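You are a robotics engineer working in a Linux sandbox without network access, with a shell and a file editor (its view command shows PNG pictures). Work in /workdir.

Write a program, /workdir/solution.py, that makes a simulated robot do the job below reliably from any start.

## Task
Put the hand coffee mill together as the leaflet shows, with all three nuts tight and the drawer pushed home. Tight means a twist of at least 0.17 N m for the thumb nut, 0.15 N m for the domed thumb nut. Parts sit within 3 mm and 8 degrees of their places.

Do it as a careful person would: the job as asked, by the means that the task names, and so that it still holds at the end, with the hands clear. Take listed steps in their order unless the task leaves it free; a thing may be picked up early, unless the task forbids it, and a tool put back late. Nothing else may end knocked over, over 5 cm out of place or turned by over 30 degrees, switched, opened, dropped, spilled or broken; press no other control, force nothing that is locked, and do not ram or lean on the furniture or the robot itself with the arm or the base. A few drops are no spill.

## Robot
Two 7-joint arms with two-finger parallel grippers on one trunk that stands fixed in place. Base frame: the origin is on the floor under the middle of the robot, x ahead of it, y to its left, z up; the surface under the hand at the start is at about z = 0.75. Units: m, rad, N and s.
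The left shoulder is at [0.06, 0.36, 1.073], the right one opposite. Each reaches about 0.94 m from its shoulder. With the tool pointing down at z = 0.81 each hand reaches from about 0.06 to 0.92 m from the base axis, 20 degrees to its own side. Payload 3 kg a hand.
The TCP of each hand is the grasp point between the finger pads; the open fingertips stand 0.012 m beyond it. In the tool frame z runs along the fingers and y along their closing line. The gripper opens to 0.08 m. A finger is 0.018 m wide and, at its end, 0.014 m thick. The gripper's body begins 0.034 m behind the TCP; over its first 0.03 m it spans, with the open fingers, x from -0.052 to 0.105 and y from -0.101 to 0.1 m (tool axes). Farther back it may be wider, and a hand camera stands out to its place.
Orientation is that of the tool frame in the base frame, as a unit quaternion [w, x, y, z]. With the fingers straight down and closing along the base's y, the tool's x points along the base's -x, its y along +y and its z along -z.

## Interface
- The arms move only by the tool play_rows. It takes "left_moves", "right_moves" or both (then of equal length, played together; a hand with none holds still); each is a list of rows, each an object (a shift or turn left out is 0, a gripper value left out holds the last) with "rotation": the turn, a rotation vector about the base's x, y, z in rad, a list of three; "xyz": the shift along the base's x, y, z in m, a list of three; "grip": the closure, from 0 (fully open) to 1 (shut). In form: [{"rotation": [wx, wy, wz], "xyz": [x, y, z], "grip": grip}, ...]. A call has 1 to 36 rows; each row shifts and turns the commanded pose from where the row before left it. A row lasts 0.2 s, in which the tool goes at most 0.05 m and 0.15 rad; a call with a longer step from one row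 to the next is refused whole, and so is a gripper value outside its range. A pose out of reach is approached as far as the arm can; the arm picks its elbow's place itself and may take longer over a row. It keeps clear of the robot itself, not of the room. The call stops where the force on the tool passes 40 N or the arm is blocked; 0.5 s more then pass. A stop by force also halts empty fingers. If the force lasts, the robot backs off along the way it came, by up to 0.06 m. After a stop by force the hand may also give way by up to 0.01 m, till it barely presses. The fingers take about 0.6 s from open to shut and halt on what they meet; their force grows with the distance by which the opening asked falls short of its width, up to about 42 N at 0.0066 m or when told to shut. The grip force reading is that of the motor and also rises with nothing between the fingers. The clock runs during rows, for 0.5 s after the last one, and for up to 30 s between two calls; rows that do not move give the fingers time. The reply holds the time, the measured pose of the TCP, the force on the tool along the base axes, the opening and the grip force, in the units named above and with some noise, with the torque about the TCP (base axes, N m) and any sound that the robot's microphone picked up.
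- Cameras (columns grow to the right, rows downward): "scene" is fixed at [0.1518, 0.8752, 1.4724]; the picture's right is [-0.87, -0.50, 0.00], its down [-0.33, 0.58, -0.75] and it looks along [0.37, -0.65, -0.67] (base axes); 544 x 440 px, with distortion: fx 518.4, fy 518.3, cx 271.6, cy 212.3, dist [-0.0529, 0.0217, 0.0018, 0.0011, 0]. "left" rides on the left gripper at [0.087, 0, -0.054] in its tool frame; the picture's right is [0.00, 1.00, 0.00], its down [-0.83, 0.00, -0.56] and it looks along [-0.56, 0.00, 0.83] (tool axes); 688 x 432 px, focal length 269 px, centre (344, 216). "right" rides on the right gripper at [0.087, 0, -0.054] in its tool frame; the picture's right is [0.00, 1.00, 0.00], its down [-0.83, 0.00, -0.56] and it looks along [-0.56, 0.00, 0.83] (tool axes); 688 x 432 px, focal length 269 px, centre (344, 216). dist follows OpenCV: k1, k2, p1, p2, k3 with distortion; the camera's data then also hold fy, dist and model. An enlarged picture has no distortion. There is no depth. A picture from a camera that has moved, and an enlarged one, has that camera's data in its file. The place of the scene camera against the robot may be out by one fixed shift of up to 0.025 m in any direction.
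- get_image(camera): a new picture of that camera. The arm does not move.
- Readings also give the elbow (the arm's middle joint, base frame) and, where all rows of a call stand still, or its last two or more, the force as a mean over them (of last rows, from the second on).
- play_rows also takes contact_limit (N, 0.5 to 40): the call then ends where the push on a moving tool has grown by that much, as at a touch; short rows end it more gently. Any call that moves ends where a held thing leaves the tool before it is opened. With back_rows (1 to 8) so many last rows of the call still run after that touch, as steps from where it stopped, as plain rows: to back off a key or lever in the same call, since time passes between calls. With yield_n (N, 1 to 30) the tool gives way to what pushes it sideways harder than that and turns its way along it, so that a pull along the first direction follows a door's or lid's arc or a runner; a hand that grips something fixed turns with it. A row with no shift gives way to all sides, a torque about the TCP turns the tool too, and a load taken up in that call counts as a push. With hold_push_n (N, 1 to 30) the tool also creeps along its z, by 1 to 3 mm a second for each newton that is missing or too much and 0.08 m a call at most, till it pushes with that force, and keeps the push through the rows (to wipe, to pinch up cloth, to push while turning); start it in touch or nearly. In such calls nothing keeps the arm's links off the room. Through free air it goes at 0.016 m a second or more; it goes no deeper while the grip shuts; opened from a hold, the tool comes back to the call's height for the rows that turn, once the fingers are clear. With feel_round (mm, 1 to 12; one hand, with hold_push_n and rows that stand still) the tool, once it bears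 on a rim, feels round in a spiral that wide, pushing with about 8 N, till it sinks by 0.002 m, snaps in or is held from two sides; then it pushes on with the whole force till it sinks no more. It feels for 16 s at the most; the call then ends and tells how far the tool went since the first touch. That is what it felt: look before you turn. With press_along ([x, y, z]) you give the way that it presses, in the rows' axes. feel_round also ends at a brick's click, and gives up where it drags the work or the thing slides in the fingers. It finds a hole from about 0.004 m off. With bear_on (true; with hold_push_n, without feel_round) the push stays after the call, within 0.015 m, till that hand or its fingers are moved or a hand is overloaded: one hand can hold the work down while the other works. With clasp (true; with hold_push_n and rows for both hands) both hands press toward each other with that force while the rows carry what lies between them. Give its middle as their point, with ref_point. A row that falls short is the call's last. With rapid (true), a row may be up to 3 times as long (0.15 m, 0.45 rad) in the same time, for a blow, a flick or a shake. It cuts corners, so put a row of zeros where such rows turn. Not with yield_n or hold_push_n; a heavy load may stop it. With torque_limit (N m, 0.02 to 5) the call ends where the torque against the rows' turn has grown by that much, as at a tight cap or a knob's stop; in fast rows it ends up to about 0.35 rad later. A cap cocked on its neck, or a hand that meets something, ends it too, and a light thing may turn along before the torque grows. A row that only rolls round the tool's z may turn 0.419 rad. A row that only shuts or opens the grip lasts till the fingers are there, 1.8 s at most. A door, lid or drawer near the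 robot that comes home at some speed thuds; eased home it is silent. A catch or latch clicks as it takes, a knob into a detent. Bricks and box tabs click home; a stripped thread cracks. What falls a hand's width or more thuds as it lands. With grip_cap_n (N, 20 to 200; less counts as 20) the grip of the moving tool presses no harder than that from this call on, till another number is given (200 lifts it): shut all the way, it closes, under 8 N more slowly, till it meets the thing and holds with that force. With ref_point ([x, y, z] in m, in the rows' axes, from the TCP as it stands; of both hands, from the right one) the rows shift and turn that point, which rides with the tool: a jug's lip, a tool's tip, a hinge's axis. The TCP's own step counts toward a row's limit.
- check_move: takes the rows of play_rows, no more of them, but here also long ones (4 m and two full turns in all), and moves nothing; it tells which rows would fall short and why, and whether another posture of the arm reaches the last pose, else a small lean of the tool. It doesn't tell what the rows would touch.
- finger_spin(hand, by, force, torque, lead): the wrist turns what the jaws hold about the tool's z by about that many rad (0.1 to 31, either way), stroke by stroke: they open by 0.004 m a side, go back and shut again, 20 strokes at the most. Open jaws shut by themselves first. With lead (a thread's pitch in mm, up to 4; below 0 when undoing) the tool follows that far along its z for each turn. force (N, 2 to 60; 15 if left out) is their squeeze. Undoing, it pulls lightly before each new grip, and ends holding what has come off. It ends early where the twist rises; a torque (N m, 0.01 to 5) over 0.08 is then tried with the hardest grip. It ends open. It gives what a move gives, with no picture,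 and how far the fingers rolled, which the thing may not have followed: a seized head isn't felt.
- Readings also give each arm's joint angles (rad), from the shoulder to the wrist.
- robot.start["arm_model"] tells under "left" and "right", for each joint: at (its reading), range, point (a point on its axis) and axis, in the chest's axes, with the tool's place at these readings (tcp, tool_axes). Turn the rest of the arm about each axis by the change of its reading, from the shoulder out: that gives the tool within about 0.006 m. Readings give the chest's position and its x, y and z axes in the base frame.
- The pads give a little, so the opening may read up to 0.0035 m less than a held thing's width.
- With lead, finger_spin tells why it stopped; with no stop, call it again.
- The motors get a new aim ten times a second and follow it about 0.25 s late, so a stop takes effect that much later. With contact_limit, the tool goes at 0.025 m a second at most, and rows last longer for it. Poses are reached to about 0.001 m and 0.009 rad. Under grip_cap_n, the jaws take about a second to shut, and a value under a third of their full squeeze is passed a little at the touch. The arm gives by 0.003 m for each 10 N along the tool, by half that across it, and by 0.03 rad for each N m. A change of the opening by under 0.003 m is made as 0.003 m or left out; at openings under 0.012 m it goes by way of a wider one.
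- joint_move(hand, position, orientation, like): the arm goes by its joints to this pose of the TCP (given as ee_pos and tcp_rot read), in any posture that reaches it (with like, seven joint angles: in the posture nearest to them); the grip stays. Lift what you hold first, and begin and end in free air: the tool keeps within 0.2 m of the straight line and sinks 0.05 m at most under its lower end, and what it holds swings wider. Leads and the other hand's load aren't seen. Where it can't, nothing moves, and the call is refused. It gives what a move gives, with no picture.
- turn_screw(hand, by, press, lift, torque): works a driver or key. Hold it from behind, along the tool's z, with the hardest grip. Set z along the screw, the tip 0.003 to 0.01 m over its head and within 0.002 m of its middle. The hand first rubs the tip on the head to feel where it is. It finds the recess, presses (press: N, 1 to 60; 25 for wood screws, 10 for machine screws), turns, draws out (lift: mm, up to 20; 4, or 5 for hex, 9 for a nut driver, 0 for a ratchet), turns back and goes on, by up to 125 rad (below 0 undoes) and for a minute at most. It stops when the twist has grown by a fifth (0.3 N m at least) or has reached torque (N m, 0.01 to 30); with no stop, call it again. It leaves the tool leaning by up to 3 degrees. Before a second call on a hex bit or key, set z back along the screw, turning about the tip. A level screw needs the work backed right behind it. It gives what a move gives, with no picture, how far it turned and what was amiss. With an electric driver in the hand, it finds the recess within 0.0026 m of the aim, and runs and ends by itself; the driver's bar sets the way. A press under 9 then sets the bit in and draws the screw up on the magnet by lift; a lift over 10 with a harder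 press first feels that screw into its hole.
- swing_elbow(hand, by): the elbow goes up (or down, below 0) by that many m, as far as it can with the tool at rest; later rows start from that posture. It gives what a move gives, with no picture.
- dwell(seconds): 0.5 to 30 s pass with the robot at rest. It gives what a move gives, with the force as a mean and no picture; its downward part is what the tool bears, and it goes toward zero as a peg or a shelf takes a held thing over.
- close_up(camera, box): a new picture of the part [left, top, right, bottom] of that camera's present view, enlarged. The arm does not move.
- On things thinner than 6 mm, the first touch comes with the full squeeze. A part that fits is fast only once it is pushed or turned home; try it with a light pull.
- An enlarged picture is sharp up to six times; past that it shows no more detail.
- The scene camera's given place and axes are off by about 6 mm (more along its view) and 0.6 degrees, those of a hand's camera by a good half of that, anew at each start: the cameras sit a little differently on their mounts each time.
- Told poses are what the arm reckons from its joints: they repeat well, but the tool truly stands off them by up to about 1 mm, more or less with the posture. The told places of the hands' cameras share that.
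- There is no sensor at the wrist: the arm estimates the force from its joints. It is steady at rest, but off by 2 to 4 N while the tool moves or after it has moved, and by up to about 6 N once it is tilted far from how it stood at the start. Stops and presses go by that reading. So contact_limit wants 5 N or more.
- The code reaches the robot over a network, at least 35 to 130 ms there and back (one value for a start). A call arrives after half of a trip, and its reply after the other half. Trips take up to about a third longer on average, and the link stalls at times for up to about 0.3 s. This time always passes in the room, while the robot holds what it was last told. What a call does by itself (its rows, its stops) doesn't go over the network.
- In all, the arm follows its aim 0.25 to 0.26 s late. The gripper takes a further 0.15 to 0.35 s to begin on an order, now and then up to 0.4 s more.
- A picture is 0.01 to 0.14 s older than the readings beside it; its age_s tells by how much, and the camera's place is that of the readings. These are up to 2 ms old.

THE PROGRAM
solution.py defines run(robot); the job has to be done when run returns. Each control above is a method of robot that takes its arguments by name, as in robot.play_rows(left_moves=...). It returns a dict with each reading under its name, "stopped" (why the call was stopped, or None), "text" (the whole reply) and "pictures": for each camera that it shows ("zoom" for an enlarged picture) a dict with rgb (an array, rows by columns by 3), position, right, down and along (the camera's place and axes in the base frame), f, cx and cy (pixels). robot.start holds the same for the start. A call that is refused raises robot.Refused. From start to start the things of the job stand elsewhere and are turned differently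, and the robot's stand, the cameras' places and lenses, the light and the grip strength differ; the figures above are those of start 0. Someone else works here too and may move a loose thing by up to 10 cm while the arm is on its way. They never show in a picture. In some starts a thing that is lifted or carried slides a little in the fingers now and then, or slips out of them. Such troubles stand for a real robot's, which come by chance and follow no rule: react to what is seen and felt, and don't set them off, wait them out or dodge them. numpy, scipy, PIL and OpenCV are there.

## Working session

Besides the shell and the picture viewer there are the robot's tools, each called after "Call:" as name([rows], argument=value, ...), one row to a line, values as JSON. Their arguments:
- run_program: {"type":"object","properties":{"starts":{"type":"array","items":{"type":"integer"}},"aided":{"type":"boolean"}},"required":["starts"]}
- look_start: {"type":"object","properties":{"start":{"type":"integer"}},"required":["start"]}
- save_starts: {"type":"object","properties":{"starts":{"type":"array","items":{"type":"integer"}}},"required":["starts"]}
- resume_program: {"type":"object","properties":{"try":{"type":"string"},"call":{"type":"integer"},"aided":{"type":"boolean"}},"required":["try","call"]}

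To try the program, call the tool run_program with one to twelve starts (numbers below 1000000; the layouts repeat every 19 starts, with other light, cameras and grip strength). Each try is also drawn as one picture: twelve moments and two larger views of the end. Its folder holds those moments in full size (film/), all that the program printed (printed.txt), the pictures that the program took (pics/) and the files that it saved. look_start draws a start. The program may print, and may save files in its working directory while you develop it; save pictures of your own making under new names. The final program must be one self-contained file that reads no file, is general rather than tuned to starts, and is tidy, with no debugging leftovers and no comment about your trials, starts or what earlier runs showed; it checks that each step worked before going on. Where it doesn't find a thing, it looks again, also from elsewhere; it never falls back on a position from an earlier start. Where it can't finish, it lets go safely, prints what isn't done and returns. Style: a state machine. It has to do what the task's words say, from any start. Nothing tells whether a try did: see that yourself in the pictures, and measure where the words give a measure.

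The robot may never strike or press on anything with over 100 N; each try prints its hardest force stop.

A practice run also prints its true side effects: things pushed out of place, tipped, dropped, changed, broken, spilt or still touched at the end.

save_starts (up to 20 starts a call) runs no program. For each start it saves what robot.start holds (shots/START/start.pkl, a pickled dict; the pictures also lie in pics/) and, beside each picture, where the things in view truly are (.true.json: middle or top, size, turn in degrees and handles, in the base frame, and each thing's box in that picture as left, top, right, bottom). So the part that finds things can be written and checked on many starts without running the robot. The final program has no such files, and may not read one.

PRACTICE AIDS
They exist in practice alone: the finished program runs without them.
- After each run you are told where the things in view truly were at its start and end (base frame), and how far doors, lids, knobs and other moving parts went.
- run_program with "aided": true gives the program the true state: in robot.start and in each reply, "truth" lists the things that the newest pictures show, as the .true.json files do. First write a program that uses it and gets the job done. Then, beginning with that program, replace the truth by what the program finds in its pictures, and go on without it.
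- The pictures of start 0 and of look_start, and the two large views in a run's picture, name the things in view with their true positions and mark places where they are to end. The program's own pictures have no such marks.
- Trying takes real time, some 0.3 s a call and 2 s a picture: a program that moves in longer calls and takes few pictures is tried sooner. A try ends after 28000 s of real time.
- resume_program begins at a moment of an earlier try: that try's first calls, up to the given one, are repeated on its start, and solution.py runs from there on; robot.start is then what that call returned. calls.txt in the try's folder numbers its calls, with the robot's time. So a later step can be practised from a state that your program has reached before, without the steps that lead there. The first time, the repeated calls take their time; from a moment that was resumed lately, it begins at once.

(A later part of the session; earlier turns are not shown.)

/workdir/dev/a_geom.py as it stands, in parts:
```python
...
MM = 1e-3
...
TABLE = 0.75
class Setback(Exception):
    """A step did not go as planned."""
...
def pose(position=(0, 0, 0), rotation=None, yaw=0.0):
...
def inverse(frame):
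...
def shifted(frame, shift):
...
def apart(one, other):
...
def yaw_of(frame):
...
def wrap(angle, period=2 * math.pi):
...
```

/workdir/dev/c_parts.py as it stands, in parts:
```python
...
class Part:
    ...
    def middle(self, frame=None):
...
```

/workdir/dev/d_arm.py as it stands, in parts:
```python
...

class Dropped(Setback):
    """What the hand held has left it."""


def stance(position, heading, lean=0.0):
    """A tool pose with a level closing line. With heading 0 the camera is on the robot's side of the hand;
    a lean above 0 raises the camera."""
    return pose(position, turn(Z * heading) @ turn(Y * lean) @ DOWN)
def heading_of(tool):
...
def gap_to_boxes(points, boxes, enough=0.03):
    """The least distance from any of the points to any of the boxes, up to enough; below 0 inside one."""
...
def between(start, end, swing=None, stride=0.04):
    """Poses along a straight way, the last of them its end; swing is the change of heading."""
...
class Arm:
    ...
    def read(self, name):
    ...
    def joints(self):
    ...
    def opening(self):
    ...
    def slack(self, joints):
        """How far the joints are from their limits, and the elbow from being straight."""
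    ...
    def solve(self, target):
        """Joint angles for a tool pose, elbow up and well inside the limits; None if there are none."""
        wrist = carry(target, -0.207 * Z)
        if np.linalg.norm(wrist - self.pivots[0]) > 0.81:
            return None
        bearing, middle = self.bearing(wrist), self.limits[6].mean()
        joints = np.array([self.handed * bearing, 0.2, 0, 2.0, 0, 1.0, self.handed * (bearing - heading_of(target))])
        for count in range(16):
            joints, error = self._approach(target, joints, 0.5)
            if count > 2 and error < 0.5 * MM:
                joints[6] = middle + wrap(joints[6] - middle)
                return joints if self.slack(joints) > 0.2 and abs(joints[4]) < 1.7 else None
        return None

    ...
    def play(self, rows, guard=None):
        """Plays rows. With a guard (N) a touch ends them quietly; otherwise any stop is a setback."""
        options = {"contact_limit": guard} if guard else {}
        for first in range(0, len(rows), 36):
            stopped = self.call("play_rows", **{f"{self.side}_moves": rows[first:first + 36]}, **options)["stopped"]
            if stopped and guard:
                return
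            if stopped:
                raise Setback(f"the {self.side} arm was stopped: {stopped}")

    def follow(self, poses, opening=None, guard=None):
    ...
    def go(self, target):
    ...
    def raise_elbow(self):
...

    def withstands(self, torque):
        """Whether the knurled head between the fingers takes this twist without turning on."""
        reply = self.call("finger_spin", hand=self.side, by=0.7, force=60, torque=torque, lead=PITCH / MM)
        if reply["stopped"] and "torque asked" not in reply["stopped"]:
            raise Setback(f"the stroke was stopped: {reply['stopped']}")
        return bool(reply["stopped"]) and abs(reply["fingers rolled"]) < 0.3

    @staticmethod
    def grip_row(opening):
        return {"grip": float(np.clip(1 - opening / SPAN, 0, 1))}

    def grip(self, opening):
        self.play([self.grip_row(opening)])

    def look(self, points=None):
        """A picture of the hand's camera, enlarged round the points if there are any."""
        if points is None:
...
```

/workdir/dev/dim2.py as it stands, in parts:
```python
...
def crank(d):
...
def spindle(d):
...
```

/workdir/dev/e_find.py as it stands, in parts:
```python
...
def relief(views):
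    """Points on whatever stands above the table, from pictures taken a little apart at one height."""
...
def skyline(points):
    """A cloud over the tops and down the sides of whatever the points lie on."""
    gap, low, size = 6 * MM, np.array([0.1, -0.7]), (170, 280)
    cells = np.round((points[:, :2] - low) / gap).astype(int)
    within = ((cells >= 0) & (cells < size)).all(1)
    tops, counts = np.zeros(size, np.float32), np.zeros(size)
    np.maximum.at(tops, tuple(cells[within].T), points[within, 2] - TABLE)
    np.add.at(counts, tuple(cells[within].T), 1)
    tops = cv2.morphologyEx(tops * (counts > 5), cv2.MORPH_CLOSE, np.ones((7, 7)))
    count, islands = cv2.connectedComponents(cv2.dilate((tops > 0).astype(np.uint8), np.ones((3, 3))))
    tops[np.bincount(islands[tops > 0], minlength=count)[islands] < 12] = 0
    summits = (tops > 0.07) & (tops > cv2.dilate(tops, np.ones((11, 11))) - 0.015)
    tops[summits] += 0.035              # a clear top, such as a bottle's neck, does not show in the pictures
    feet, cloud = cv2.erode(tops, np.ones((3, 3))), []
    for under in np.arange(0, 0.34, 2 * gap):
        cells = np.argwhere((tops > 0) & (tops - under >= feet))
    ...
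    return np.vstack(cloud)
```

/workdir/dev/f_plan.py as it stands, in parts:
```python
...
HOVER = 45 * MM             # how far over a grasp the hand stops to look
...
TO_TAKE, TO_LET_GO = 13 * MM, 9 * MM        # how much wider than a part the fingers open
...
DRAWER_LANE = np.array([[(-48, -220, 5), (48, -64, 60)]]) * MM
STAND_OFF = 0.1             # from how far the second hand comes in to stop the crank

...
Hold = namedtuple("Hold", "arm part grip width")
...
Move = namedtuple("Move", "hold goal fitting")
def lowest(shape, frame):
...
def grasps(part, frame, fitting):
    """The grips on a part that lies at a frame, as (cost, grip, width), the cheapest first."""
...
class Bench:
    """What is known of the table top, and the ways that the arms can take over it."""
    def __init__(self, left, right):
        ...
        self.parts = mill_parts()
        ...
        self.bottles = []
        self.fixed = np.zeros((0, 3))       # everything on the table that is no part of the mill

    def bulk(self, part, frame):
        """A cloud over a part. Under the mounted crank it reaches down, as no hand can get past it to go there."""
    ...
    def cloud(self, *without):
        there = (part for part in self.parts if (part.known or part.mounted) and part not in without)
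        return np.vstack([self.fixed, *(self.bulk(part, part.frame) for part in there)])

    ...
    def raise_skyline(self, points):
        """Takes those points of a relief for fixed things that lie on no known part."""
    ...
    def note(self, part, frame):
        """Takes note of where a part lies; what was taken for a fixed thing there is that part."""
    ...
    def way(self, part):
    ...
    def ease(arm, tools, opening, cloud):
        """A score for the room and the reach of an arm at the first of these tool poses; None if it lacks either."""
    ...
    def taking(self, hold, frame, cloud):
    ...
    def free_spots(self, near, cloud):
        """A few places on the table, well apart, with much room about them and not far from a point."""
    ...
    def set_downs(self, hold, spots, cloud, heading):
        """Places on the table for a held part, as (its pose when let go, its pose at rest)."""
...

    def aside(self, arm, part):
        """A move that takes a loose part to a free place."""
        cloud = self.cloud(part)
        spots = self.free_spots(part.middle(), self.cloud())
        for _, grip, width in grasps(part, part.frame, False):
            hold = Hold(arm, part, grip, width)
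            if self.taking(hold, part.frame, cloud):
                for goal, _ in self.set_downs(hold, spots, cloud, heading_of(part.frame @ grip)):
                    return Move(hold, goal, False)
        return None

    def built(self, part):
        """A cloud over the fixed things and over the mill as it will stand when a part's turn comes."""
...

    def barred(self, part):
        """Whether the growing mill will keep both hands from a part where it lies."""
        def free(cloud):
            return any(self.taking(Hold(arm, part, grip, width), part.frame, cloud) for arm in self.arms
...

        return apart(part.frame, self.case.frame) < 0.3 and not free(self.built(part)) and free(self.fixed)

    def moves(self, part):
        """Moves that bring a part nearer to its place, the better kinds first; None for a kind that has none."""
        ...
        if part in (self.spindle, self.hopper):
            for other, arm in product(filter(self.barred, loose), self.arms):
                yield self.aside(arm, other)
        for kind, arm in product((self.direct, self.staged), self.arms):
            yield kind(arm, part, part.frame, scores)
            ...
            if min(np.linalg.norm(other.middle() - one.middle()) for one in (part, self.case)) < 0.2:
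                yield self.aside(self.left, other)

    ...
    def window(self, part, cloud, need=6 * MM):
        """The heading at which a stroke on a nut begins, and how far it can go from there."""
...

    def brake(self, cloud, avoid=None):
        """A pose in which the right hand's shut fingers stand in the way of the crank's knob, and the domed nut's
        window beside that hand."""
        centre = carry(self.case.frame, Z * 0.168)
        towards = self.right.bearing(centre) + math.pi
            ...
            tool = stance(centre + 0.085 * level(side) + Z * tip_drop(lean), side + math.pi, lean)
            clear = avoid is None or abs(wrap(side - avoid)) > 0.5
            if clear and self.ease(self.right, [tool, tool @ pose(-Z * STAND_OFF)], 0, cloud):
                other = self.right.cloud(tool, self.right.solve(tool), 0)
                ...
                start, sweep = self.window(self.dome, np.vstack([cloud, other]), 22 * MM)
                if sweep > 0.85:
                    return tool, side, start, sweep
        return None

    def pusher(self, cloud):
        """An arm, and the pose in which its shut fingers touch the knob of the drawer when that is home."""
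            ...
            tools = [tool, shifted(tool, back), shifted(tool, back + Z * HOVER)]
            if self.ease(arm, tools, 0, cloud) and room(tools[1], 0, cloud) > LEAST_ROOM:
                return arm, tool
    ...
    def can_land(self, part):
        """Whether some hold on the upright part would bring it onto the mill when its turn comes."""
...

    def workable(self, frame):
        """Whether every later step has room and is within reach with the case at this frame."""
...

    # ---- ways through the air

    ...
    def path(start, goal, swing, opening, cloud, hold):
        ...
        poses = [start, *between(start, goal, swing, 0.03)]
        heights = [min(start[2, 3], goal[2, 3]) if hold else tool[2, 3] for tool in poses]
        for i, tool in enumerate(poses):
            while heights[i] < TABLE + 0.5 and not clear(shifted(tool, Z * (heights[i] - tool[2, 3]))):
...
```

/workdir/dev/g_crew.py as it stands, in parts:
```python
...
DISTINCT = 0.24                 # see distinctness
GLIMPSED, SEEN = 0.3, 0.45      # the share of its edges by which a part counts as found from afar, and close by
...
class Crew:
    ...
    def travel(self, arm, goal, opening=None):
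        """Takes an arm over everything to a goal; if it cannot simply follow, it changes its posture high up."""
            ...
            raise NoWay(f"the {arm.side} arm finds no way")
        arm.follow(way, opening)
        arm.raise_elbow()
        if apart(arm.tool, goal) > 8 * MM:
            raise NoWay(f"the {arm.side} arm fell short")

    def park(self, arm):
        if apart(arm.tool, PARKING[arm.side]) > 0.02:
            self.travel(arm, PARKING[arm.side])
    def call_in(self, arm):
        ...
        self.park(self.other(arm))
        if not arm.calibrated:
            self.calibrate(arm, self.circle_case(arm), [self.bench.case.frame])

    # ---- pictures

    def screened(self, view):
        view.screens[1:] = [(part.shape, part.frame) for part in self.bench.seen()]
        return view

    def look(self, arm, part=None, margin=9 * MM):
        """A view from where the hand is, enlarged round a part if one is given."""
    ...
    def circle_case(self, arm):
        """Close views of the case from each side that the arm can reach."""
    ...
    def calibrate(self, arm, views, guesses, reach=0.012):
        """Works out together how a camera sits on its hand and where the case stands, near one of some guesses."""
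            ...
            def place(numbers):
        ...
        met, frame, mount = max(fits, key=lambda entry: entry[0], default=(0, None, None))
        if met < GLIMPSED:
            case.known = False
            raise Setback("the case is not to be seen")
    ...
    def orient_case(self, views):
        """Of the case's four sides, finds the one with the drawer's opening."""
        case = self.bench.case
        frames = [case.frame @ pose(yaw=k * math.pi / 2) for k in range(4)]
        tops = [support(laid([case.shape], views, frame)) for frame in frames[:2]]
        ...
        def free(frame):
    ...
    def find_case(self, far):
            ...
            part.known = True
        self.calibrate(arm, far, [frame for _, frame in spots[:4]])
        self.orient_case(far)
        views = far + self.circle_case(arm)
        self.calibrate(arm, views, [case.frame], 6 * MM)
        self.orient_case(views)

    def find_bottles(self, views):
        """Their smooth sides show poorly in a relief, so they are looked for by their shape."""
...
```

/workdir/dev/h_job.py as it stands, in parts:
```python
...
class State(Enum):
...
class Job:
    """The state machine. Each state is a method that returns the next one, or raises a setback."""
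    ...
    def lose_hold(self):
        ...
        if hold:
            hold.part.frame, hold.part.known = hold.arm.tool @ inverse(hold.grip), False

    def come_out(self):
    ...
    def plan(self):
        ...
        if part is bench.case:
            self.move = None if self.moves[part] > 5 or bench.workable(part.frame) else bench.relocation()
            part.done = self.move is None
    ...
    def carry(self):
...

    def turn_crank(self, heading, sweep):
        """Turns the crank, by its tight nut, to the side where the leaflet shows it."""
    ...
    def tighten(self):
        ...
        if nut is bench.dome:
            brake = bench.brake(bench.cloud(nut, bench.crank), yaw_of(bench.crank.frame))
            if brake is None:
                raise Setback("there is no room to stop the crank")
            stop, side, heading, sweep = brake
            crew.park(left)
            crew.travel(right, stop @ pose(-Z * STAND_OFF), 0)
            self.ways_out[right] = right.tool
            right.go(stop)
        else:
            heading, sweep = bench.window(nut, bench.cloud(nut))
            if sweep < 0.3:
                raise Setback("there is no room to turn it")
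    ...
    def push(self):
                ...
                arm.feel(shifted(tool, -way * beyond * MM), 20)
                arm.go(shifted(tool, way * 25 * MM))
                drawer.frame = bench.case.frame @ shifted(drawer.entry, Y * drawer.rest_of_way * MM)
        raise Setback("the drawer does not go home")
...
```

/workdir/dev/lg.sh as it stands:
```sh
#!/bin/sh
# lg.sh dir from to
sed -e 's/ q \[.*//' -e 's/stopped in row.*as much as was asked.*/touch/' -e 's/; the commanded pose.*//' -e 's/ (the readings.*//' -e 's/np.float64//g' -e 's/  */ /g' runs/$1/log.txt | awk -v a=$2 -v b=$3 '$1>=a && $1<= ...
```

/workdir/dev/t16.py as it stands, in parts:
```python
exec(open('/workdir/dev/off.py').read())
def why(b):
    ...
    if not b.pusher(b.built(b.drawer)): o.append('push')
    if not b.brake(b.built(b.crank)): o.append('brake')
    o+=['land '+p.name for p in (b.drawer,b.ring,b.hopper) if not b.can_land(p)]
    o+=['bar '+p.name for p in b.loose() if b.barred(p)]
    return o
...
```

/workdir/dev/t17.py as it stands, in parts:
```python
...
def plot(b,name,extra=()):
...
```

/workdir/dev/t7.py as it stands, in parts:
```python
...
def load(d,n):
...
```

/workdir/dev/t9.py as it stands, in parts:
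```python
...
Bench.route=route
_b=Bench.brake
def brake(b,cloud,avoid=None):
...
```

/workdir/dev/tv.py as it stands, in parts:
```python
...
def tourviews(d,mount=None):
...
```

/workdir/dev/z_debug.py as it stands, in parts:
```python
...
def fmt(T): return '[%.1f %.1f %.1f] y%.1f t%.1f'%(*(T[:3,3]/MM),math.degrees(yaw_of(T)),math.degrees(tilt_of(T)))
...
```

```bash
cd /workdir && dev/lg.sh 022_start48 1095 1180 190
```

```text
1095.3 c680 calib right [ 0.48 -2.84 1.96] [-0.0048 0.0045 0.0032] met 0.68 [451.4 318.2 750.2] y37.9 t0.0
1103.0 c682 fit d197 sight drawer met 0.73 d [ 0.7 -0.5 0.8] [-0.1 -0. 0.2] [488.6 22.8 751.0] y-81.4 t0.1
1105.5 c684 feel short -0.1 F [-0.2, 0.1, -0.7] side [ 0.3 0.6 -0.1]
1109.0 c688 grip 4.3
1110.0 c690 fit d198 sight drawer met 0.71 d [-0.1 -0.4 0.8] [ 0.1 -0.5 -0.1] [488.9 21.7 771.2] y-81.5 t0.5
1110.0 c690 CARRY drawer
1116.4 c692 call swing_elbow 1.3s None 
1116.4 c692 SEAT drawer
1116.4 c693 fit d199 sight drawer met 0.38 d [0.3 1.8 1.6] [ 0.2 -0.2 0. ] rel [0.7 -186.1 15.4] y-0.4 t0.1
1116.4 c693 fit d200 sight drawer met 0.27 d [1. 4.1 0.9] [ 5.8 1.7 -0.9] rel [2.7 -184.7 14.8] y-1.4 t6.0
1116.4 c693 SETBACK the drawer does not sit in the fingers as it should
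1116.4 c693 RECOVER drawer
1117.3 c694 CARRY drawer
1121.1 c695 SET_DOWN drawer
1121.1 c696 fit d201 sight drawer met 0.25 d [-0.3 0.8 0.7] [ 2.7 -0.6 1.3] [427.7 25.3 764.6] y39.0 t2.4
1121.1 c696 fit d202 sight drawer met 0.29 d [0.5 2.3 0.1] [ 5.9 -0.4 0.2] [428.5 26.8 764.0] y37.7 t5.6
1122.3 c697 feel short 13.8 F [0.3, -0.5, 2.8] side [ 0.2 0.6 13.8]
1123.3 c698 grip 14.5
1124.5 c700 fit d203 sight drawer met 0.18 d [ 0.1 1.4 -0.7] [-0. -0. -1.] [428.4 26.5 749.3] y36.9 t0.0
1124.5 c700 fit d204 sight drawer met 0.52 d [-4.5 6.2 1. ] [ 0.2 -0.1 -7.1] [423.9 31.2 751.0] y30.8 t0.2
1124.5 c700 PLAN drawer
1124.5 c700 move left drawer at [423.9 31.2 751.0] y30.8 t0.2 h2.1>2.2 lean -0.50>-0.50 fit cpu 0.1
1124.5 c700 GRASP drawer
1137.7 c703 fit d205 sight drawer met 0.63 d [-3.2 6.2 -2.3] [-0. 0. 0.1] [420.7 37.4 748.7] y30.9 t0.2
1137.7 c703 PLAN drawer
1137.7 c703 move left drawer at [420.7 37.4 748.7] y30.9 t0.2 h2.1>2.2 lean -0.50>-0.50 fit cpu 0.1
1137.7 c703 GRASP drawer
1138.9 c705 fit d206 sight drawer met 0.72 d [-0.9 0.4 0.5] [-0.1 -0. -0.1] [419.8 37.8 749.3] y30.9 t0.1
1141.4 c707 feel short -0.2 F [-0.5, 1.2, 0.2] side [-0.1 0.3 -0.1]
1145.1 c711 grip 4.3
1146.1 c713 fit d207 sight drawer met 0.70 d [ 0.4 -0.2 0.6] [0.5 0.2 0.5] [420.4 37.8 769.8] y31.4 t0.4
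1146.1 c713 CARRY drawer
1149.5 c714 SEAT drawer
1149.5 c715 fit d208 sight drawer met 0.67 d [ 0. -0.2 -0.5] [-0.3 0.3 -0. ] rel [-0.5 -189.2 13.6] y-0.2 t0.3
1149.5 c716 fit d209 sight_case case met 0.73 d [-1.4 1.3 -0.8] [-0. 0.1 0.6] [450.1 319.5 749.4] y38.5 t0.1
1155.9 c720 feel short -0.1 F [1.4, 1.0, 0.1] side [-0.6 -0.3 0.1]
1156.9 c721 grip 14.5
1159.2 c723 CHECK drawer
1159.2 c724 fit d210 sight_case case met 0.83 d [ 0.8 -0.6 0.1] [ 0. -0. -0.9] [450.8 319.0 749.5] y37.6 t0.0
1159.2 c725 fit d211 sight drawer met 0.67 d [ 0.5 0.6 -1.3] [-0.2 0.4 1.1] rel [0.2 -110.7 12.4] y1.2 t0.2
1159.2 c725 PLAN drawer
1159.2 c725 PUSH drawer
1169.1 c727 call swing_elbow 1.5s None 
1169.1 c728 fit d212 sight_case case met 0.79 d [-0.8 0.1 0.3] [-0. -0. 0.3] [450.0 319.1 749.8] y38.0 t0.0
1169.1 c729 fit d213 sight drawer met 0.73 d [-0.4 0.7 -1.8] [ 0.3 0.2 -0.8] rel [0.1 -110.2 11.7] y0.3 t0.3
1172.5 c730 feel short 1.0 F [2.2, 1.1, 1.4] side [ 0.5 -0.8 0.7]
1173.5 c732 fit d214 sight_case case met 0.69 d [ 0. 0.2 -0.1] [ 0. 0. -0.] [450.0 319.3 749.7] y37.9 t0.0
1173.5 c733 fit d215 sight drawer met 0.60 d [ 0.2 -0.3 -0.1] [-0.4 -0.4 -0. ] rel [-0.0 -64.5 13.4] y-0.0 t0.6
1174.8 c734 PLAN drawer
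1174.8 c734 LEAVE drawer
```

```bash
cd /workdir && python3 - <<'EOF'
import re
def sub(f,a,b,n=1):
    s=open(f).read(); assert s.count(a)>=1,(f,a); assert n==0 or s.count(a)==n,(f,a,s.count(a)); open(f,'w').write(s.replace(a,b))
# skyline
sub('dev/e_find.py',"""    tops[np.bincount(islands[tops > 0], minlength=count)[islands] < 12] = 0
""","""    cores = cv2.erode(tops, np.ones((3, 3))) > 0
    tops[np.bincount(islands[cores], minlength=count)[islands] == 0] = 0
""")
sub('dev/e_find.py',"""    feet, cloud = cv2.erode(tops, np.ones((3, 3))), []""","""    feet, cloud = cv2.erode(tops, np.ones((3, 3))), []""")
# solve
sub('dev/d_arm.py',"""                return joints if self.slack(joints) > 0.2 and abs(joints[4]) < 1.7 else None""",
"""                return joints if self.slack(joints) > 0.2 and abs(joints[2]) < 0.7 and abs(joints[4]) < 1.7 else None""")
P='dev/f_plan.py'
sub(P,"""        there = (part for part in self.parts if (part.known or part.mounted) and part not in without)
""","""        there = (part for part in self.parts if part.frame is not None and part not in without)
""")
sub(P,"""        self.fixed = np.zeros((0, 3))       # everything on the table that is no part of the mill
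""","""        self.fixed = np.zeros((0, 3))       # everything on the table that is no part of the mill
        self.cruise = 0                     # the least height of a way, raised when a hand has met something unseen
""")
sub(P,'''    def aside(self, arm, part):
        """A move that takes a loose part to a free place."""
        cloud = self.cloud(part)
        spots = self.free_spots(part.middle(), self.cloud())
        for _, grip, width in grasps(part, part.frame, False):
            hold = Hold(arm, part, grip, width)
            if self.taking(hold, part.frame, cloud):
                for goal, _ in self.set_downs(hold, spots, cloud, heading_of(part.frame @ grip)):
                    return Move(hold, goal, False)
        return None
''','''    def aside(self, part, *spared):
        """A move that takes a loose part to a free place, away from the spared clouds too."""
        cloud = self.cloud(part)
        spots = self.free_spots(part.middle(), np.vstack([self.cloud(), *spared]))
        for arm, (_, grip, width) in product(self.arms, grasps(part, part.frame, False)):
            hold = Hold(arm, part, grip, width)
            if self.taking(hold, part.frame, cloud):
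                for goal, _ in self.set_downs(hold, spots, np.vstack([cloud, *spared]), heading_of(part.frame @ grip)):
                    return Move(hold, goal, False)
        return None
''')
sub(P,'''    def barred(self, part):
        """Whether the growing mill will keep both hands from a part where it lies."""
''','''    def barred(self, part, stage):
        """Whether the mill, built up to a stage, keeps both hands from a part where it lies."""
''')
sub(P,"not free(self.built(part)) and free(self.fixed)","not free(self.built(stage)) and free(self.fixed)")
sub(P,'''            for other, arm in product(filter(self.barred, loose), self.arms):
                yield self.aside(arm, other)
''','''            yield from (self.aside(other) for other in loose if self.barred(other, other))
''')
sub(P,"                yield self.aside(self.left, other)","                yield self.aside(other)")
sub(P,'''    def brake(self, cloud, avoid=None):
        """A pose in which the right hand's shut fingers stand in the way of the crank's knob, and the domed nut's
        window beside that hand."""
''','''    def brakes(self, cloud):
        """Poses in which the right hand's shut fingers stand in the way of the crank's knob, each with its side
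        of the mill and the domed nut's window beside that hand."""
''')
sub(P,'''            clear = avoid is None or abs(wrap(side - avoid)) > 0.5
            if clear and self.ease(''','''            if self.ease(''')
sub(P,'''                if sweep > 0.85:
                    return tool, side, start, sweep
        return None
''','''                if sweep > least:
                    yield tool, side, start, sweep
''')
sub(P,"def brakes(self, cloud):","def brakes(self, cloud, least=FAIR_SWEEP):")
sub(P,"""STAND_OFF = 0.1 ""","""FAIR_SWEEP, LEAST_SWEEP = 0.85, 0.3         # of one stroke on a nut, rad
STAND_OFF = 0.1 """)
s=open(P).read()
a=s.index('    def workable(self, frame):'); b=s.index('    # ---- ways through the air')
s=s[:a]+'''    def workable(self, frame, *leaving):
        """Whether every later step has room and is within reach with the case at this frame, once some parts are
        leaving its way."""
        if gap_to_boxes(carry(inverse(frame), self.fixed), DRAWER_LANE) < 8 * MM:
            return False
        before, self.case.frame = self.case.frame, frame
        answer = (all(self.window(nut, self.built(nut))[1] > FAIR_SWEEP for nut in self.nuts)
                  and self.pusher(self.built(self.drawer)) and any(self.brakes(self.built(self.crank)))
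                  and all(self.can_land(part) for part in (self.drawer, self.ring, self.hopper))
                  and not any(self.barred(part, self.spindle) for part in self.loose() if part not in leaving))
        self.case.frame = before
        return bool(answer)

    def shunts(self):
        """Places to which the bare case can go without passing over a fixed thing, each with the loose parts that
        lie in its way; the least troublesome first."""
        start, loose = self.case.frame, self.loose()
        outline = self.case.shape.cloud[self.case.shape.cloud[:, 2] == 0]
        outline = outline[np.abs(outline).max(1) > 0.07][::2]
        clouds = [self.fixed, *(part.cloud for part in loose)]
        owners = np.repeat(np.arange(len(clouds) + 1), [*map(len, clouds), 1])
        tree, found = cKDTree(np.vstack(clouds)[:, :2]), []
        for x, y, swing in product(*start[:2, 3, None] + np.arange(-0.3, 0.31, 0.03), np.radians(range(-180, 180, 15))):
            if x > 0.38 and 0 < y < 0.5:
                goal = pose((x, y, TABLE), yaw=yaw_of(start) + swing)
                cost = apart(start, goal) + 0.06 * abs(swing)
                swept = np.vstack([carry(frame, outline) for frame in between(start, goal, swing, 0.015)])[:, :2]
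                met = {*owners[tree.query(swept, distance_upper_bound=8 * MM)[1]],
                       *owners[tree.query(swept[-len(outline):], distance_upper_bound=22 * MM)[1]]}
                if 0 not in met:
                    in_way = [part for i, part in enumerate(loose) if i + 1 in met]
                    found.append((cost + 0.15 * len(in_way), goal, in_way))
        return [entry[1:] for entry in sorted(found, key=lambda entry: entry[0])]

    def relocation(self):
        """The next move that serves to bring the bare case to a workable place."""
        case, cloud = self.case, self.cloud(self.case)
        holds = [Hold(self.left, case, grip, width) for _, grip, width in grasps(case, case.frame, False)]
        holds = list(islice((hold for hold in holds if self.taking(hold, case.frame, cloud)), 8))
        for goal, in_way in self.shunts():
            if not all(self.workable(shifted(goal, 0.008 * way), *in_way) for way in (0 * X, X, Y, -Y)):
                continue
            for hold in holds:
                tool = goal @ hold.grip
                if self.ease(self.left, [tool, shifted(tool, Z * HOVER)], hold.width + TO_LET_GO, cloud):
                    lane = (carry(frame, case.shape.cloud) for frame in between(case.frame, goal))
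                    move = self.aside(in_way[0], *lane) if in_way else Move(hold, goal, False)
                    if move:
                        return move
                    break
        return None

'''+s[b:]
open(P,'w').write(s)
sub(P,'''    @staticmethod
    def path(start, goal, swing, opening, cloud, hold):''','''    def path(self, start, goal, swing, opening, cloud, hold):''')
sub(P,'''        heights = [min(start[2, 3], goal[2, 3]) if hold else tool[2, 3] for tool in poses]
''','''        heights = [max(min(start[2, 3], goal[2, 3]) if hold else tool[2, 3], self.cruise) for tool in poses]
''')
G='dev/g_crew.py'
sub(G,'''        arm.follow(way, opening)
        arm.raise_elbow()
''','''        try:
            arm.follow(way, opening)
        except Blocked:
            self.bench.cruise = min(max(self.bench.cruise, arm.tool[2, 3]) + 0.05, TABLE + 0.35)
            raise
        arm.raise_elbow()
''')
sub('dev/d_arm.py','''class Dropped(Setback):
    """What the hand held has left it."""
''','''class Dropped(Setback):
    """What the hand held has left it."""


class Blocked(Setback):
    """An arm was stopped on its way."""
''')
sub('dev/d_arm.py','''raise Setback(f"the {self.side} arm was stopped: {stopped}")''','''raise Blocked(f"the {self.side} arm was stopped: {stopped}")''')
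sub(G,"        if met < GLIMPSED:\n            case.known = False","        if met < SEEN:\n            case.known = False")
H='dev/h_job.py'
sub(H,'''            brake = bench.brake(bench.cloud(nut, bench.crank), yaw_of(bench.crank.frame))
            if brake is None:
                raise Setback("there is no room to stop the crank")
            stop, side, heading, sweep = brake
            crew.park(left)
            crew.travel(right, stop @ pose(-Z * STAND_OFF), 0)
            self.ways_out[right] = right.tool
            right.go(stop)
''','''            side, heading, sweep = self.stop_crank()
''')
sub(H,"            if sweep < 0.3:","            if sweep < LEAST_SWEEP:")
sub(H,'''    def turn_crank(self, heading, sweep):''','''    def stop_crank(self):
        """Puts the right hand in the way of the crank's knob; returns that side and the window left for the nut."""
        crew, bench = self.crew, self.bench
        crew.park(bench.left)
        for least in (FAIR_SWEEP, LEAST_SWEEP):
            for stop, side, heading, sweep in bench.brakes(bench.cloud(bench.dome, bench.crank), least):
                if abs(wrap(side - yaw_of(bench.crank.frame))) > 0.5:
                    with suppress(NoWay):
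                        crew.travel(bench.right, stop @ pose(-Z * STAND_OFF), 0)
                        self.ways_out[bench.right] = bench.right.tool
                        bench.right.go(stop)
                        return side, heading, sweep
        raise Setback("there is no room to stop the crank")

    def turn_crank(self, heading, sweep):''')
sub(H,"                arm.go(shifted(tool, way * 25 * MM))\n","                arm.go(self.ways_out[arm])\n")
sub(H,"self.moves[part] > 5 or","self.moves[part] > 8 or")
sub(H,'''            hold.part.frame, hold.part.known = hold.arm.tool @ inverse(hold.grip), False
''','''            frame = hold.arm.tool @ inverse(hold.grip)
            hold.part.frame, hold.part.known = shifted(frame, Z * (TABLE - lowest(hold.part.shape, frame))), False
''')
EOF
grep -n "def find_case" -A16 dev/g_crew.py >/dev/null; sed -i 's/b.brake(b.built(b.crank))/any(b.brakes(b.built(b.crank)))/; s/b.barred(p)\]/b.barred(p,b.spindle)]+["(late "+p.name+")" for p in b.loose() if b.barred(p,p)]/' dev/t16.py; cat dev/t16.py | sed -n 5,12p
```

```text
    w=[b.window(n,b.built(n))[1] for n in b.nuts]
    if min(w)<=.85: o.append('win%.1f/%.1f'%tuple(w))
    if not b.pusher(b.built(b.drawer)): o.append('push')
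    if not any(b.brakes(b.built(b.crank))): o.append('brake')
    o+=['land '+p.name for p in (b.drawer,b.ring,b.hopper) if not b.can_land(p)]
    o+=['bar '+p.name for p in b.loose() if b.barred(p,b.spindle)]+["(late "+p.name+")" for p in b.loose() if b.barred(p,p)]
    return o
for k in map(int,sys.argv[1:]):
```

```bash
cd /workdir && cat > /tmp/ed.py <<'EOF'
def sub(f,a,b,n=1):
    s=open(f).read(); assert s.count(a)>=1,(f,a); assert n==0 or s.count(a)==n,(f,a,s.count(a)); open(f,'w').write(s.replace(a,b))
A,B,C,D,E,P,G,H=['/workdir/dev/'+x+'.py' for x in 'a_geom b_fit c_parts d_arm e_find f_plan g_crew h_job'.split()]
EOF
python3 - <<'EOF'
exec(open('/tmp/ed.py').read())
sub(G,'''        self.calibrate(arm, far, [frame for _, frame in spots[:4]])
        self.orient_case(far)
        views = far + self.circle_case(arm)
        self.calibrate(arm, views, [case.frame], 6 * MM)
        self.orient_case(views)
''','''        if not arm.calibrated:
            self.calibrate(arm, far, [frame for _, frame in spots[:4]])
        elif spots and spots[0][0] > DISTINCT / 2:
            frame, yaw = spots[0][1], yaw_of(case.frame)
            self.bench.note(case, pose(frame[:3, 3], yaw=yaw + wrap(yaw_of(frame) - yaw, math.pi / 2)))
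        self.orient_case(far)
        views = [*map(self.screened, far), *self.circle_case(arm)]
        self.calibrate(arm, views, [case.frame], 6 * MM)
        self.orient_case(views)
''')
sub(G,'''        """Of the case's four sides, finds the one with the drawer's opening."""
        case = self.bench.case
''','''        """Of the bare case's four sides, finds the one with the drawer's opening."""
        case = self.bench.case
        if self.bench.spindle.mounted:
            return
''')
EOF
(OMP_NUM_THREADS=1 python3 dev/t16.py 0 1 2 3 4 5 6 7 8 9 > /tmp/a.txt 2>&1 &  OMP_NUM_THREADS=1 python3 dev/t16.py 10 11 12 13 14 15 16 17 18 > /tmp/b.txt 2>&1; wait); cat /tmp/a.txt /tmp/b.txt
```

```text
0 [622.0 269.0 750.0] yaw -2.0 ['bar domed nut', '(late domed nut)'] -> 0 mm 15 deg, path gap 30 11s
1 [762.0 296.0 750.0] yaw -173.0 ['lane'] -> 30 mm 15 deg, path gap 30 8s
2 [657.0 207.0 750.0] yaw -170.0 []  1s
3 [664.0 262.0 750.0] yaw -85.0 ['win0.6/1.8'] -> 30 mm 15 deg, path gap 16 12s
4 [695.0 293.0 750.0] yaw 57.0 ['lane', 'win1.8/0.7', 'push', 'land drawer'] -> 42 mm -60 deg, path gap 9 11s
5 [617.0 328.0 750.0] yaw 152.0 ['lane', 'push'] -> 30 mm 30 deg, path gap 30 8s
6 [637.0 263.0 750.0] yaw 174.0 ['lane'] -> 0 mm 15 deg, path gap 30 8s
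7 [664.0 305.0 750.0] yaw -91.0 ['win0.4/1.6', '(late domed nut)'] -> 324 mm 92 deg, path gap -68 22s
8 [653.0 280.0 750.0] yaw -175.0 ['lane'] -> 30 mm 15 deg, path gap 24 8s
9 [723.0 198.0 750.0] yaw 180.0 ['lane', 'win1.6/0.4', '(late domed nut)'] -> 30 mm 30 deg, path gap 19 11s
10 [477.0 320.0 750.0] yaw 66.0 ['win1.8/0.4'] -> 0 mm -30 deg, path gap 30 8s
11 [501.0 200.0 750.0] yaw -36.0 []  1s
12 [674.0 265.0 750.0] yaw -91.0 ['win0.4/1.6', '(late domed nut)'] -> 0 mm 30 deg, path gap 20 11s
13 [662.0 209.0 750.0] yaw -88.0 ['win0.7/1.8'] -> 0 mm 15 deg, path gap 30 8s
14 [663.0 360.0 750.0] yaw -90.0 ['win0.4/1.8', 'push'] -> 0 mm 60 deg, path gap 17 16s
15 [500.0 75.0 750.0] yaw 10.0 ['land drawer'] -> 0 mm -30 deg, path gap 30 8s
16 [653.0 303.0 750.0] yaw 76.0 ['lane', 'win1.8/0.4', 'push', 'land drawer'] -> 30 mm -75 deg, path gap 18 11s
17 [660.0 402.0 750.0] yaw -85.0 ['win0.4/1.8', 'push'] -> 67 mm 30 deg, path gap 7 9s
18 [696.0 193.0 750.0] yaw 180.0 ['lane'] -> 0 mm 15 deg, path gap 30 11s
```

```bash
cd /workdir && python3 - <<'EOF'
s=open('dev/t9.py').read()
a=s.index('_b=Bench.brake'); b=s.index('for k in map')
s=s[:a]+'''_p=Job.plan
def plan(j):
    r=_p(j)
    if r is State.GRASP and not j.move.fitting: print('   ',j.step.name,':',j.move.hold.arm.side,j.move.hold.part.name,fmt(j.move.hold.part.frame)[:-10],'->',fmt(j.move.goal)[:-10])
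    return r
Job.plan=plan
'''+s[b:]
open('dev/t9.py','w').write(s)
EOF
(OMP_NUM_THREADS=1 python3 dev/t9.py 0 1 2 3 4 5 6 7 8 9 > /tmp/a.txt 2>&1 &  OMP_NUM_THREADS=1 python3 dev/t9.py 10 11 12 13 14 15 16 17 18 > /tmp/b.txt 2>&1; wait); cat /tmp/a.txt /tmp/b.txt | grep -v "The mill is put" | cut -c1-220
```

```text
    case : left case [622.0 269.0 750.0] yaw -2.0 -> [622.0 269.0 750.0] yaw 13.0
    hopper : left domed nut [756.0 195.0 750.0] yaw 28.0 -> [460.0 540.0 750.0] yaw 28.0
== 0: 808 s, 180 calls, 127 pics, 1 jm, 6 se, cpu 25 {'views left': 4, ('things', 'ring burr', 'SEAT', 'left'): 1, 'views right': 4}
    case : left case [762.0 296.0 750.0] yaw -173.0 -> [732.0 296.0 750.0] yaw -158.0
== 1: 739 s, 158 calls, 113 pics, 1 jm, 3 se, cpu 20 {'views left': 4, ('things', 'ring burr', 'SEAT', 'left'): 1}
    drawer : right drawer [812.4 -92.6 750.0] yaw -55.0 -> [463.4 -45.6 750.0] yaw -55.0
== 2: 840 s, 174 calls, 115 pics, 5 jm, 5 se, cpu 15 {'views left': 4, ('things', 'ring burr', 'SEAT', 'left'): 1, 'views right': 4}
    case : left case [664.0 262.0 750.0] yaw -85.0 -> [664.0 232.0 750.0] yaw -70.0
    crank : left crank [723.8 108.6 750.0] yaw -95.0 -> [683.8 43.6 750.0] yaw -95.0
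== 3: 870 s, 179 calls, 129 pics, 1 jm, 5 se, cpu 27 {'views left': 4, ('things', 'ring burr', 'SEAT', 'left'): 1, 'views right': 4}
    case : left case [695.0 293.0 750.0] yaw 57.0 -> [665.0 263.0 750.0] yaw -3.0
== 4: 782 s, 170 calls, 123 pics, 2 jm, 3 se, cpu 24 {'views left': 4, ('things', 'ring burr', 'SEAT', 'left'): 1, 'views right': 4}
    case : left case [617.0 328.0 750.0] yaw 152.0 -> [587.0 328.0 750.0] yaw -178.0
== 5: 755 s, 157 calls, 111 pics, 1 jm, 2 se, cpu 18 {'views left': 4, ('things', 'ring burr', 'SEAT', 'left'): 1, ('arm', 'domed nut', 'TIGHTEN', 'left'): 15}
    case : left case [637.0 263.0 750.0] yaw 174.0 -> [637.0 263.0 750.0] yaw -171.0
    drawer : left drawer [318.5 141.7 750.0] yaw -57.0 -> [404.3 122.5 750.0] yaw 33.0
== 6: 770 s, 168 calls, 117 pics, 0 jm, 4 se, cpu 23 {'views left': 4, ('things', 'ring burr', 'SEAT', 'left'): 1}
    case : left domed nut [662.0 425.0 750.0] yaw 1.0 -> [380.0 460.0 750.0] yaw 1.0
    case : left case [664.0 305.0 750.0] yaw -91.0 -> [634.0 305.0 750.0] yaw -31.0
    first thumb nut : left crank [559.5 148.4 750.0] yaw 14.0 -> [337.5 169.4 750.0] yaw 14.0
== 7: 860 s, 197 calls, 133 pics, 3 jm, 6 se, cpu 53 {'views left': 4, ('things', 'ring burr', 'SEAT', 'left'): 1, 'views right': 4}
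    case : left case [653.0 280.0 750.0] yaw -175.0 -> [623.0 280.0 750.0] yaw -160.0
    spindle : left domed nut [528.0 368.0 750.0] yaw -127.0 -> [380.0 -60.0 750.0] yaw -127.0
    drawer : left drawer [537.3 6.7 750.0] yaw -49.0 -> [436.1 51.5 750.0] yaw -79.0
== 8: 830 s, 184 calls, 121 pics, 1 jm, 5 se, cpu 26 {'views left': 4, ('things', 'ring burr', 'SEAT', 'left'): 1}
    case : left case [723.0 198.0 750.0] yaw 180.0 -> [693.0 198.0 750.0] yaw -150.0
== 9: 804 s, 155 calls, 110 pics, 1 jm, 1 se, cpu 25 {'views left': 4, ('things', 'ring burr', 'SEAT', 'left'): 1, ('things', 'domed nut', 'GRASP', 'left'): -2}
    case : left case [477.0 320.0 750.0] yaw 66.0 -> [477.0 320.0 750.0] yaw 36.0
== 10: 874 s, 169 calls, 123 pics, 0 jm, 7 se, cpu 19 {'views left': 4, ('things', 'ring burr', 'SEAT', 'left'): 1, 'views right': 4}
== 11: 789 s, 162 calls, 123 pics, 1 jm, 7 se, cpu 13 {'views left': 4, ('things', 'ring burr', 'SEAT', 'left'): 1, ('arm', 'domed nut', 'TIGHTEN', 'left'): 14, 'views right': 4}
    case : left case [674.0 265.0 750.0] yaw -91.0 -> [674.0 265.0 750.0] yaw -61.0
    spindle : left domed nut [693.0 153.0 750.0] yaw 162.0 -> [380.0 40.0 750.0] yaw 162.0
    crank : left crank [605.6 148.6 750.0] yaw -174.0 -> [483.5 204.6 750.0] yaw -174.0
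== 12: 864 s, 191 calls, 133 pics, 2 jm, 3 se, cpu 27 {'views left': 4, ('things', 'ring burr', 'SEAT', 'left'): 1, 'views right': 4}
    case : left case [662.0 209.0 750.0] yaw -88.0 -> [662.0 209.0 750.0] yaw -73.0
== 13: 907 s, 176 calls, 127 pics, 3 jm, 6 se, cpu 23 {'views left': 4, ('things', 'ring burr', 'SEAT', 'left'): 1, 'views right': 4}
    case : left case [663.0 360.0 750.0] yaw -90.0 -> [663.0 360.0 750.0] yaw -30.0
    crank : left crank [752.3 200.7 750.0] yaw 165.0 -> [462.3 408.7 750.0] yaw 165.0
== 14: 784 s, 173 calls, 123 pics, 2 jm, 2 se, cpu 30 {'views left': 4}
    case : left case [500.0 75.0 750.0] yaw 10.0 -> [500.0 75.0 750.0] yaw -20.0
    drawer : left drawer [760.8 58.8 750.0] yaw -156.0 -> [655.5 244.7 750.0] yaw -96.0
== 15: 812 s, 184 calls, 129 pics, 2 jm, 7 se, cpu 21 {'views left': 4, 'views right': 4}
    case : left case [653.0 303.0 750.0] yaw 76.0 -> [623.0 303.0 750.0] yaw 1.0
    crank : left crank [489.3 301.6 750.0] yaw 109.0 -> [391.6 397.0 750.0] yaw 79.0
== 16: 796 s, 178 calls, 127 pics, 1 jm, 5 se, cpu 28 {'views left': 4, ('things', 'ring burr', 'SEAT', 'left'): 1, 'views right': 4}
    case : left case [660.0 402.0 750.0] yaw -85.0 -> [600.0 372.0 750.0] yaw -55.0
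== 17: 820 s, 169 calls, 125 pics, 2 jm, 2 se, cpu 24 {'views left': 4, ('things', 'ring burr', 'SEAT', 'left'): 1, 'views right': 4}
    case : left case [696.0 193.0 750.0] yaw 180.0 -> [696.0 193.0 750.0] yaw -165.0
    crank : right crank [798.8 -5.7 750.0] yaw -61.0 -> [438.8 158.3 750.0] yaw -61.0
    drawer : left drawer [581.8 -48.9 750.0] yaw -48.0 -> [506.8 -49.9 750.0] yaw -48.0
== 18: 843 s, 190 calls, 125 pics, 1 jm, 8 se, cpu 28 {'views left': 4, ('things', 'ring burr', 'SEAT', 'left'): 1, 'views right': 4}
```

```bash
cd /workdir && OMP_NUM_THREADS=1 python3 dev/mock.py 9 | grep -B3 -A6 "NEAR.*domed" | cut -c1-200
```

```text
  571 CHECK crank [ 0.2  0.5  0.1  1.7 -0.   1.  -0.5]
  571 PLAN crank [ 0.2  0.5  0.1  1.7 -0.   1.  -0.5]
  571 GRASP domed nut [ 0.2  0.5  0.1  1.7 -0.   1.  -0.5]
NEAR ('things', 'domed nut', 'GRASP', 'left') -2 [720.0 80.0 797.0] yaw 60.0 tilt 134.16 89
NEAR ('things', 'domed nut', 'GRASP', 'left') 0 [720.0 80.0 783.5] yaw 60.0 tilt 134.16 77
NEAR ('things', 'domed nut', 'GRASP', 'left') -2 [720.0 80.0 785.5] yaw 60.0 tilt 134.16 78
  581 CARRY domed nut [ 0.6  1.  -0.   1.4 -0.9  1.1 -0.9]
  592 SEAT domed nut [0.  0.8 0.  1.2 0.5 1.7 0.8]
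  596 CHECK domed nut [0.  0.8 0.  1.2 0.5 1.7 0.8]
  596 PLAN domed nut [0.  0.8 0.  1.2 0.5 1.7 0.8]
  596 TIGHTEN domed nut [0.  0.8 0.  1.2 0.5 1.7 0.8]
  766 PLAN domed nut [ 0.3  0.4 -0.1  1.8  0.   1.  -1.1]
```

```bash
cd /workdir && cat > dev/t20.py <<'EOF'
__name__='x'; sys_=__import__('sys'); args=sys_.argv[1:]; sys_.argv=sys_.argv[:1]
exec(open('/workdir/dev/t17.py').read())
exec(open('/workdir/dev/tv.py').read().split('\n',1)[1])
ims=[]
for d in args:
    d='runs/'+d; G,T,mount=tourviews(d); n=sorted(int(x[-6:-3]) for x in glob.glob(d+'/st[0-9][0-9][0-9].pk'))[0]
    c,b=load(d,n); old=b.fixed.copy()
    c.find_bottles([g[0] for g in G]); pts=np.vstack([relief(g) for g in G]); b.raise_skyline(pts)
    gone=old[cKDTree(b.fixed[:,:2]).query(old[:,:2])[0]>.012]
    plot(b,'/tmp/m_%s.png'%d[-2:],[gone]); print(d,len(old),len(b.fixed),len(gone))
EOF
OMP_NUM_THREADS=1 python3 dev/t20.py 022_start45 022_start46 022_start47 022_start48 && python3 dev/mont.py /tmp/m.png 2 0.7 /tmp/m_4[5-8].png
```

```text
runs/022_start45 11322 11207 115
runs/022_start46 11581 11106 236
runs/022_start47 9864 9914 53
runs/022_start48 11972 11967 90
```

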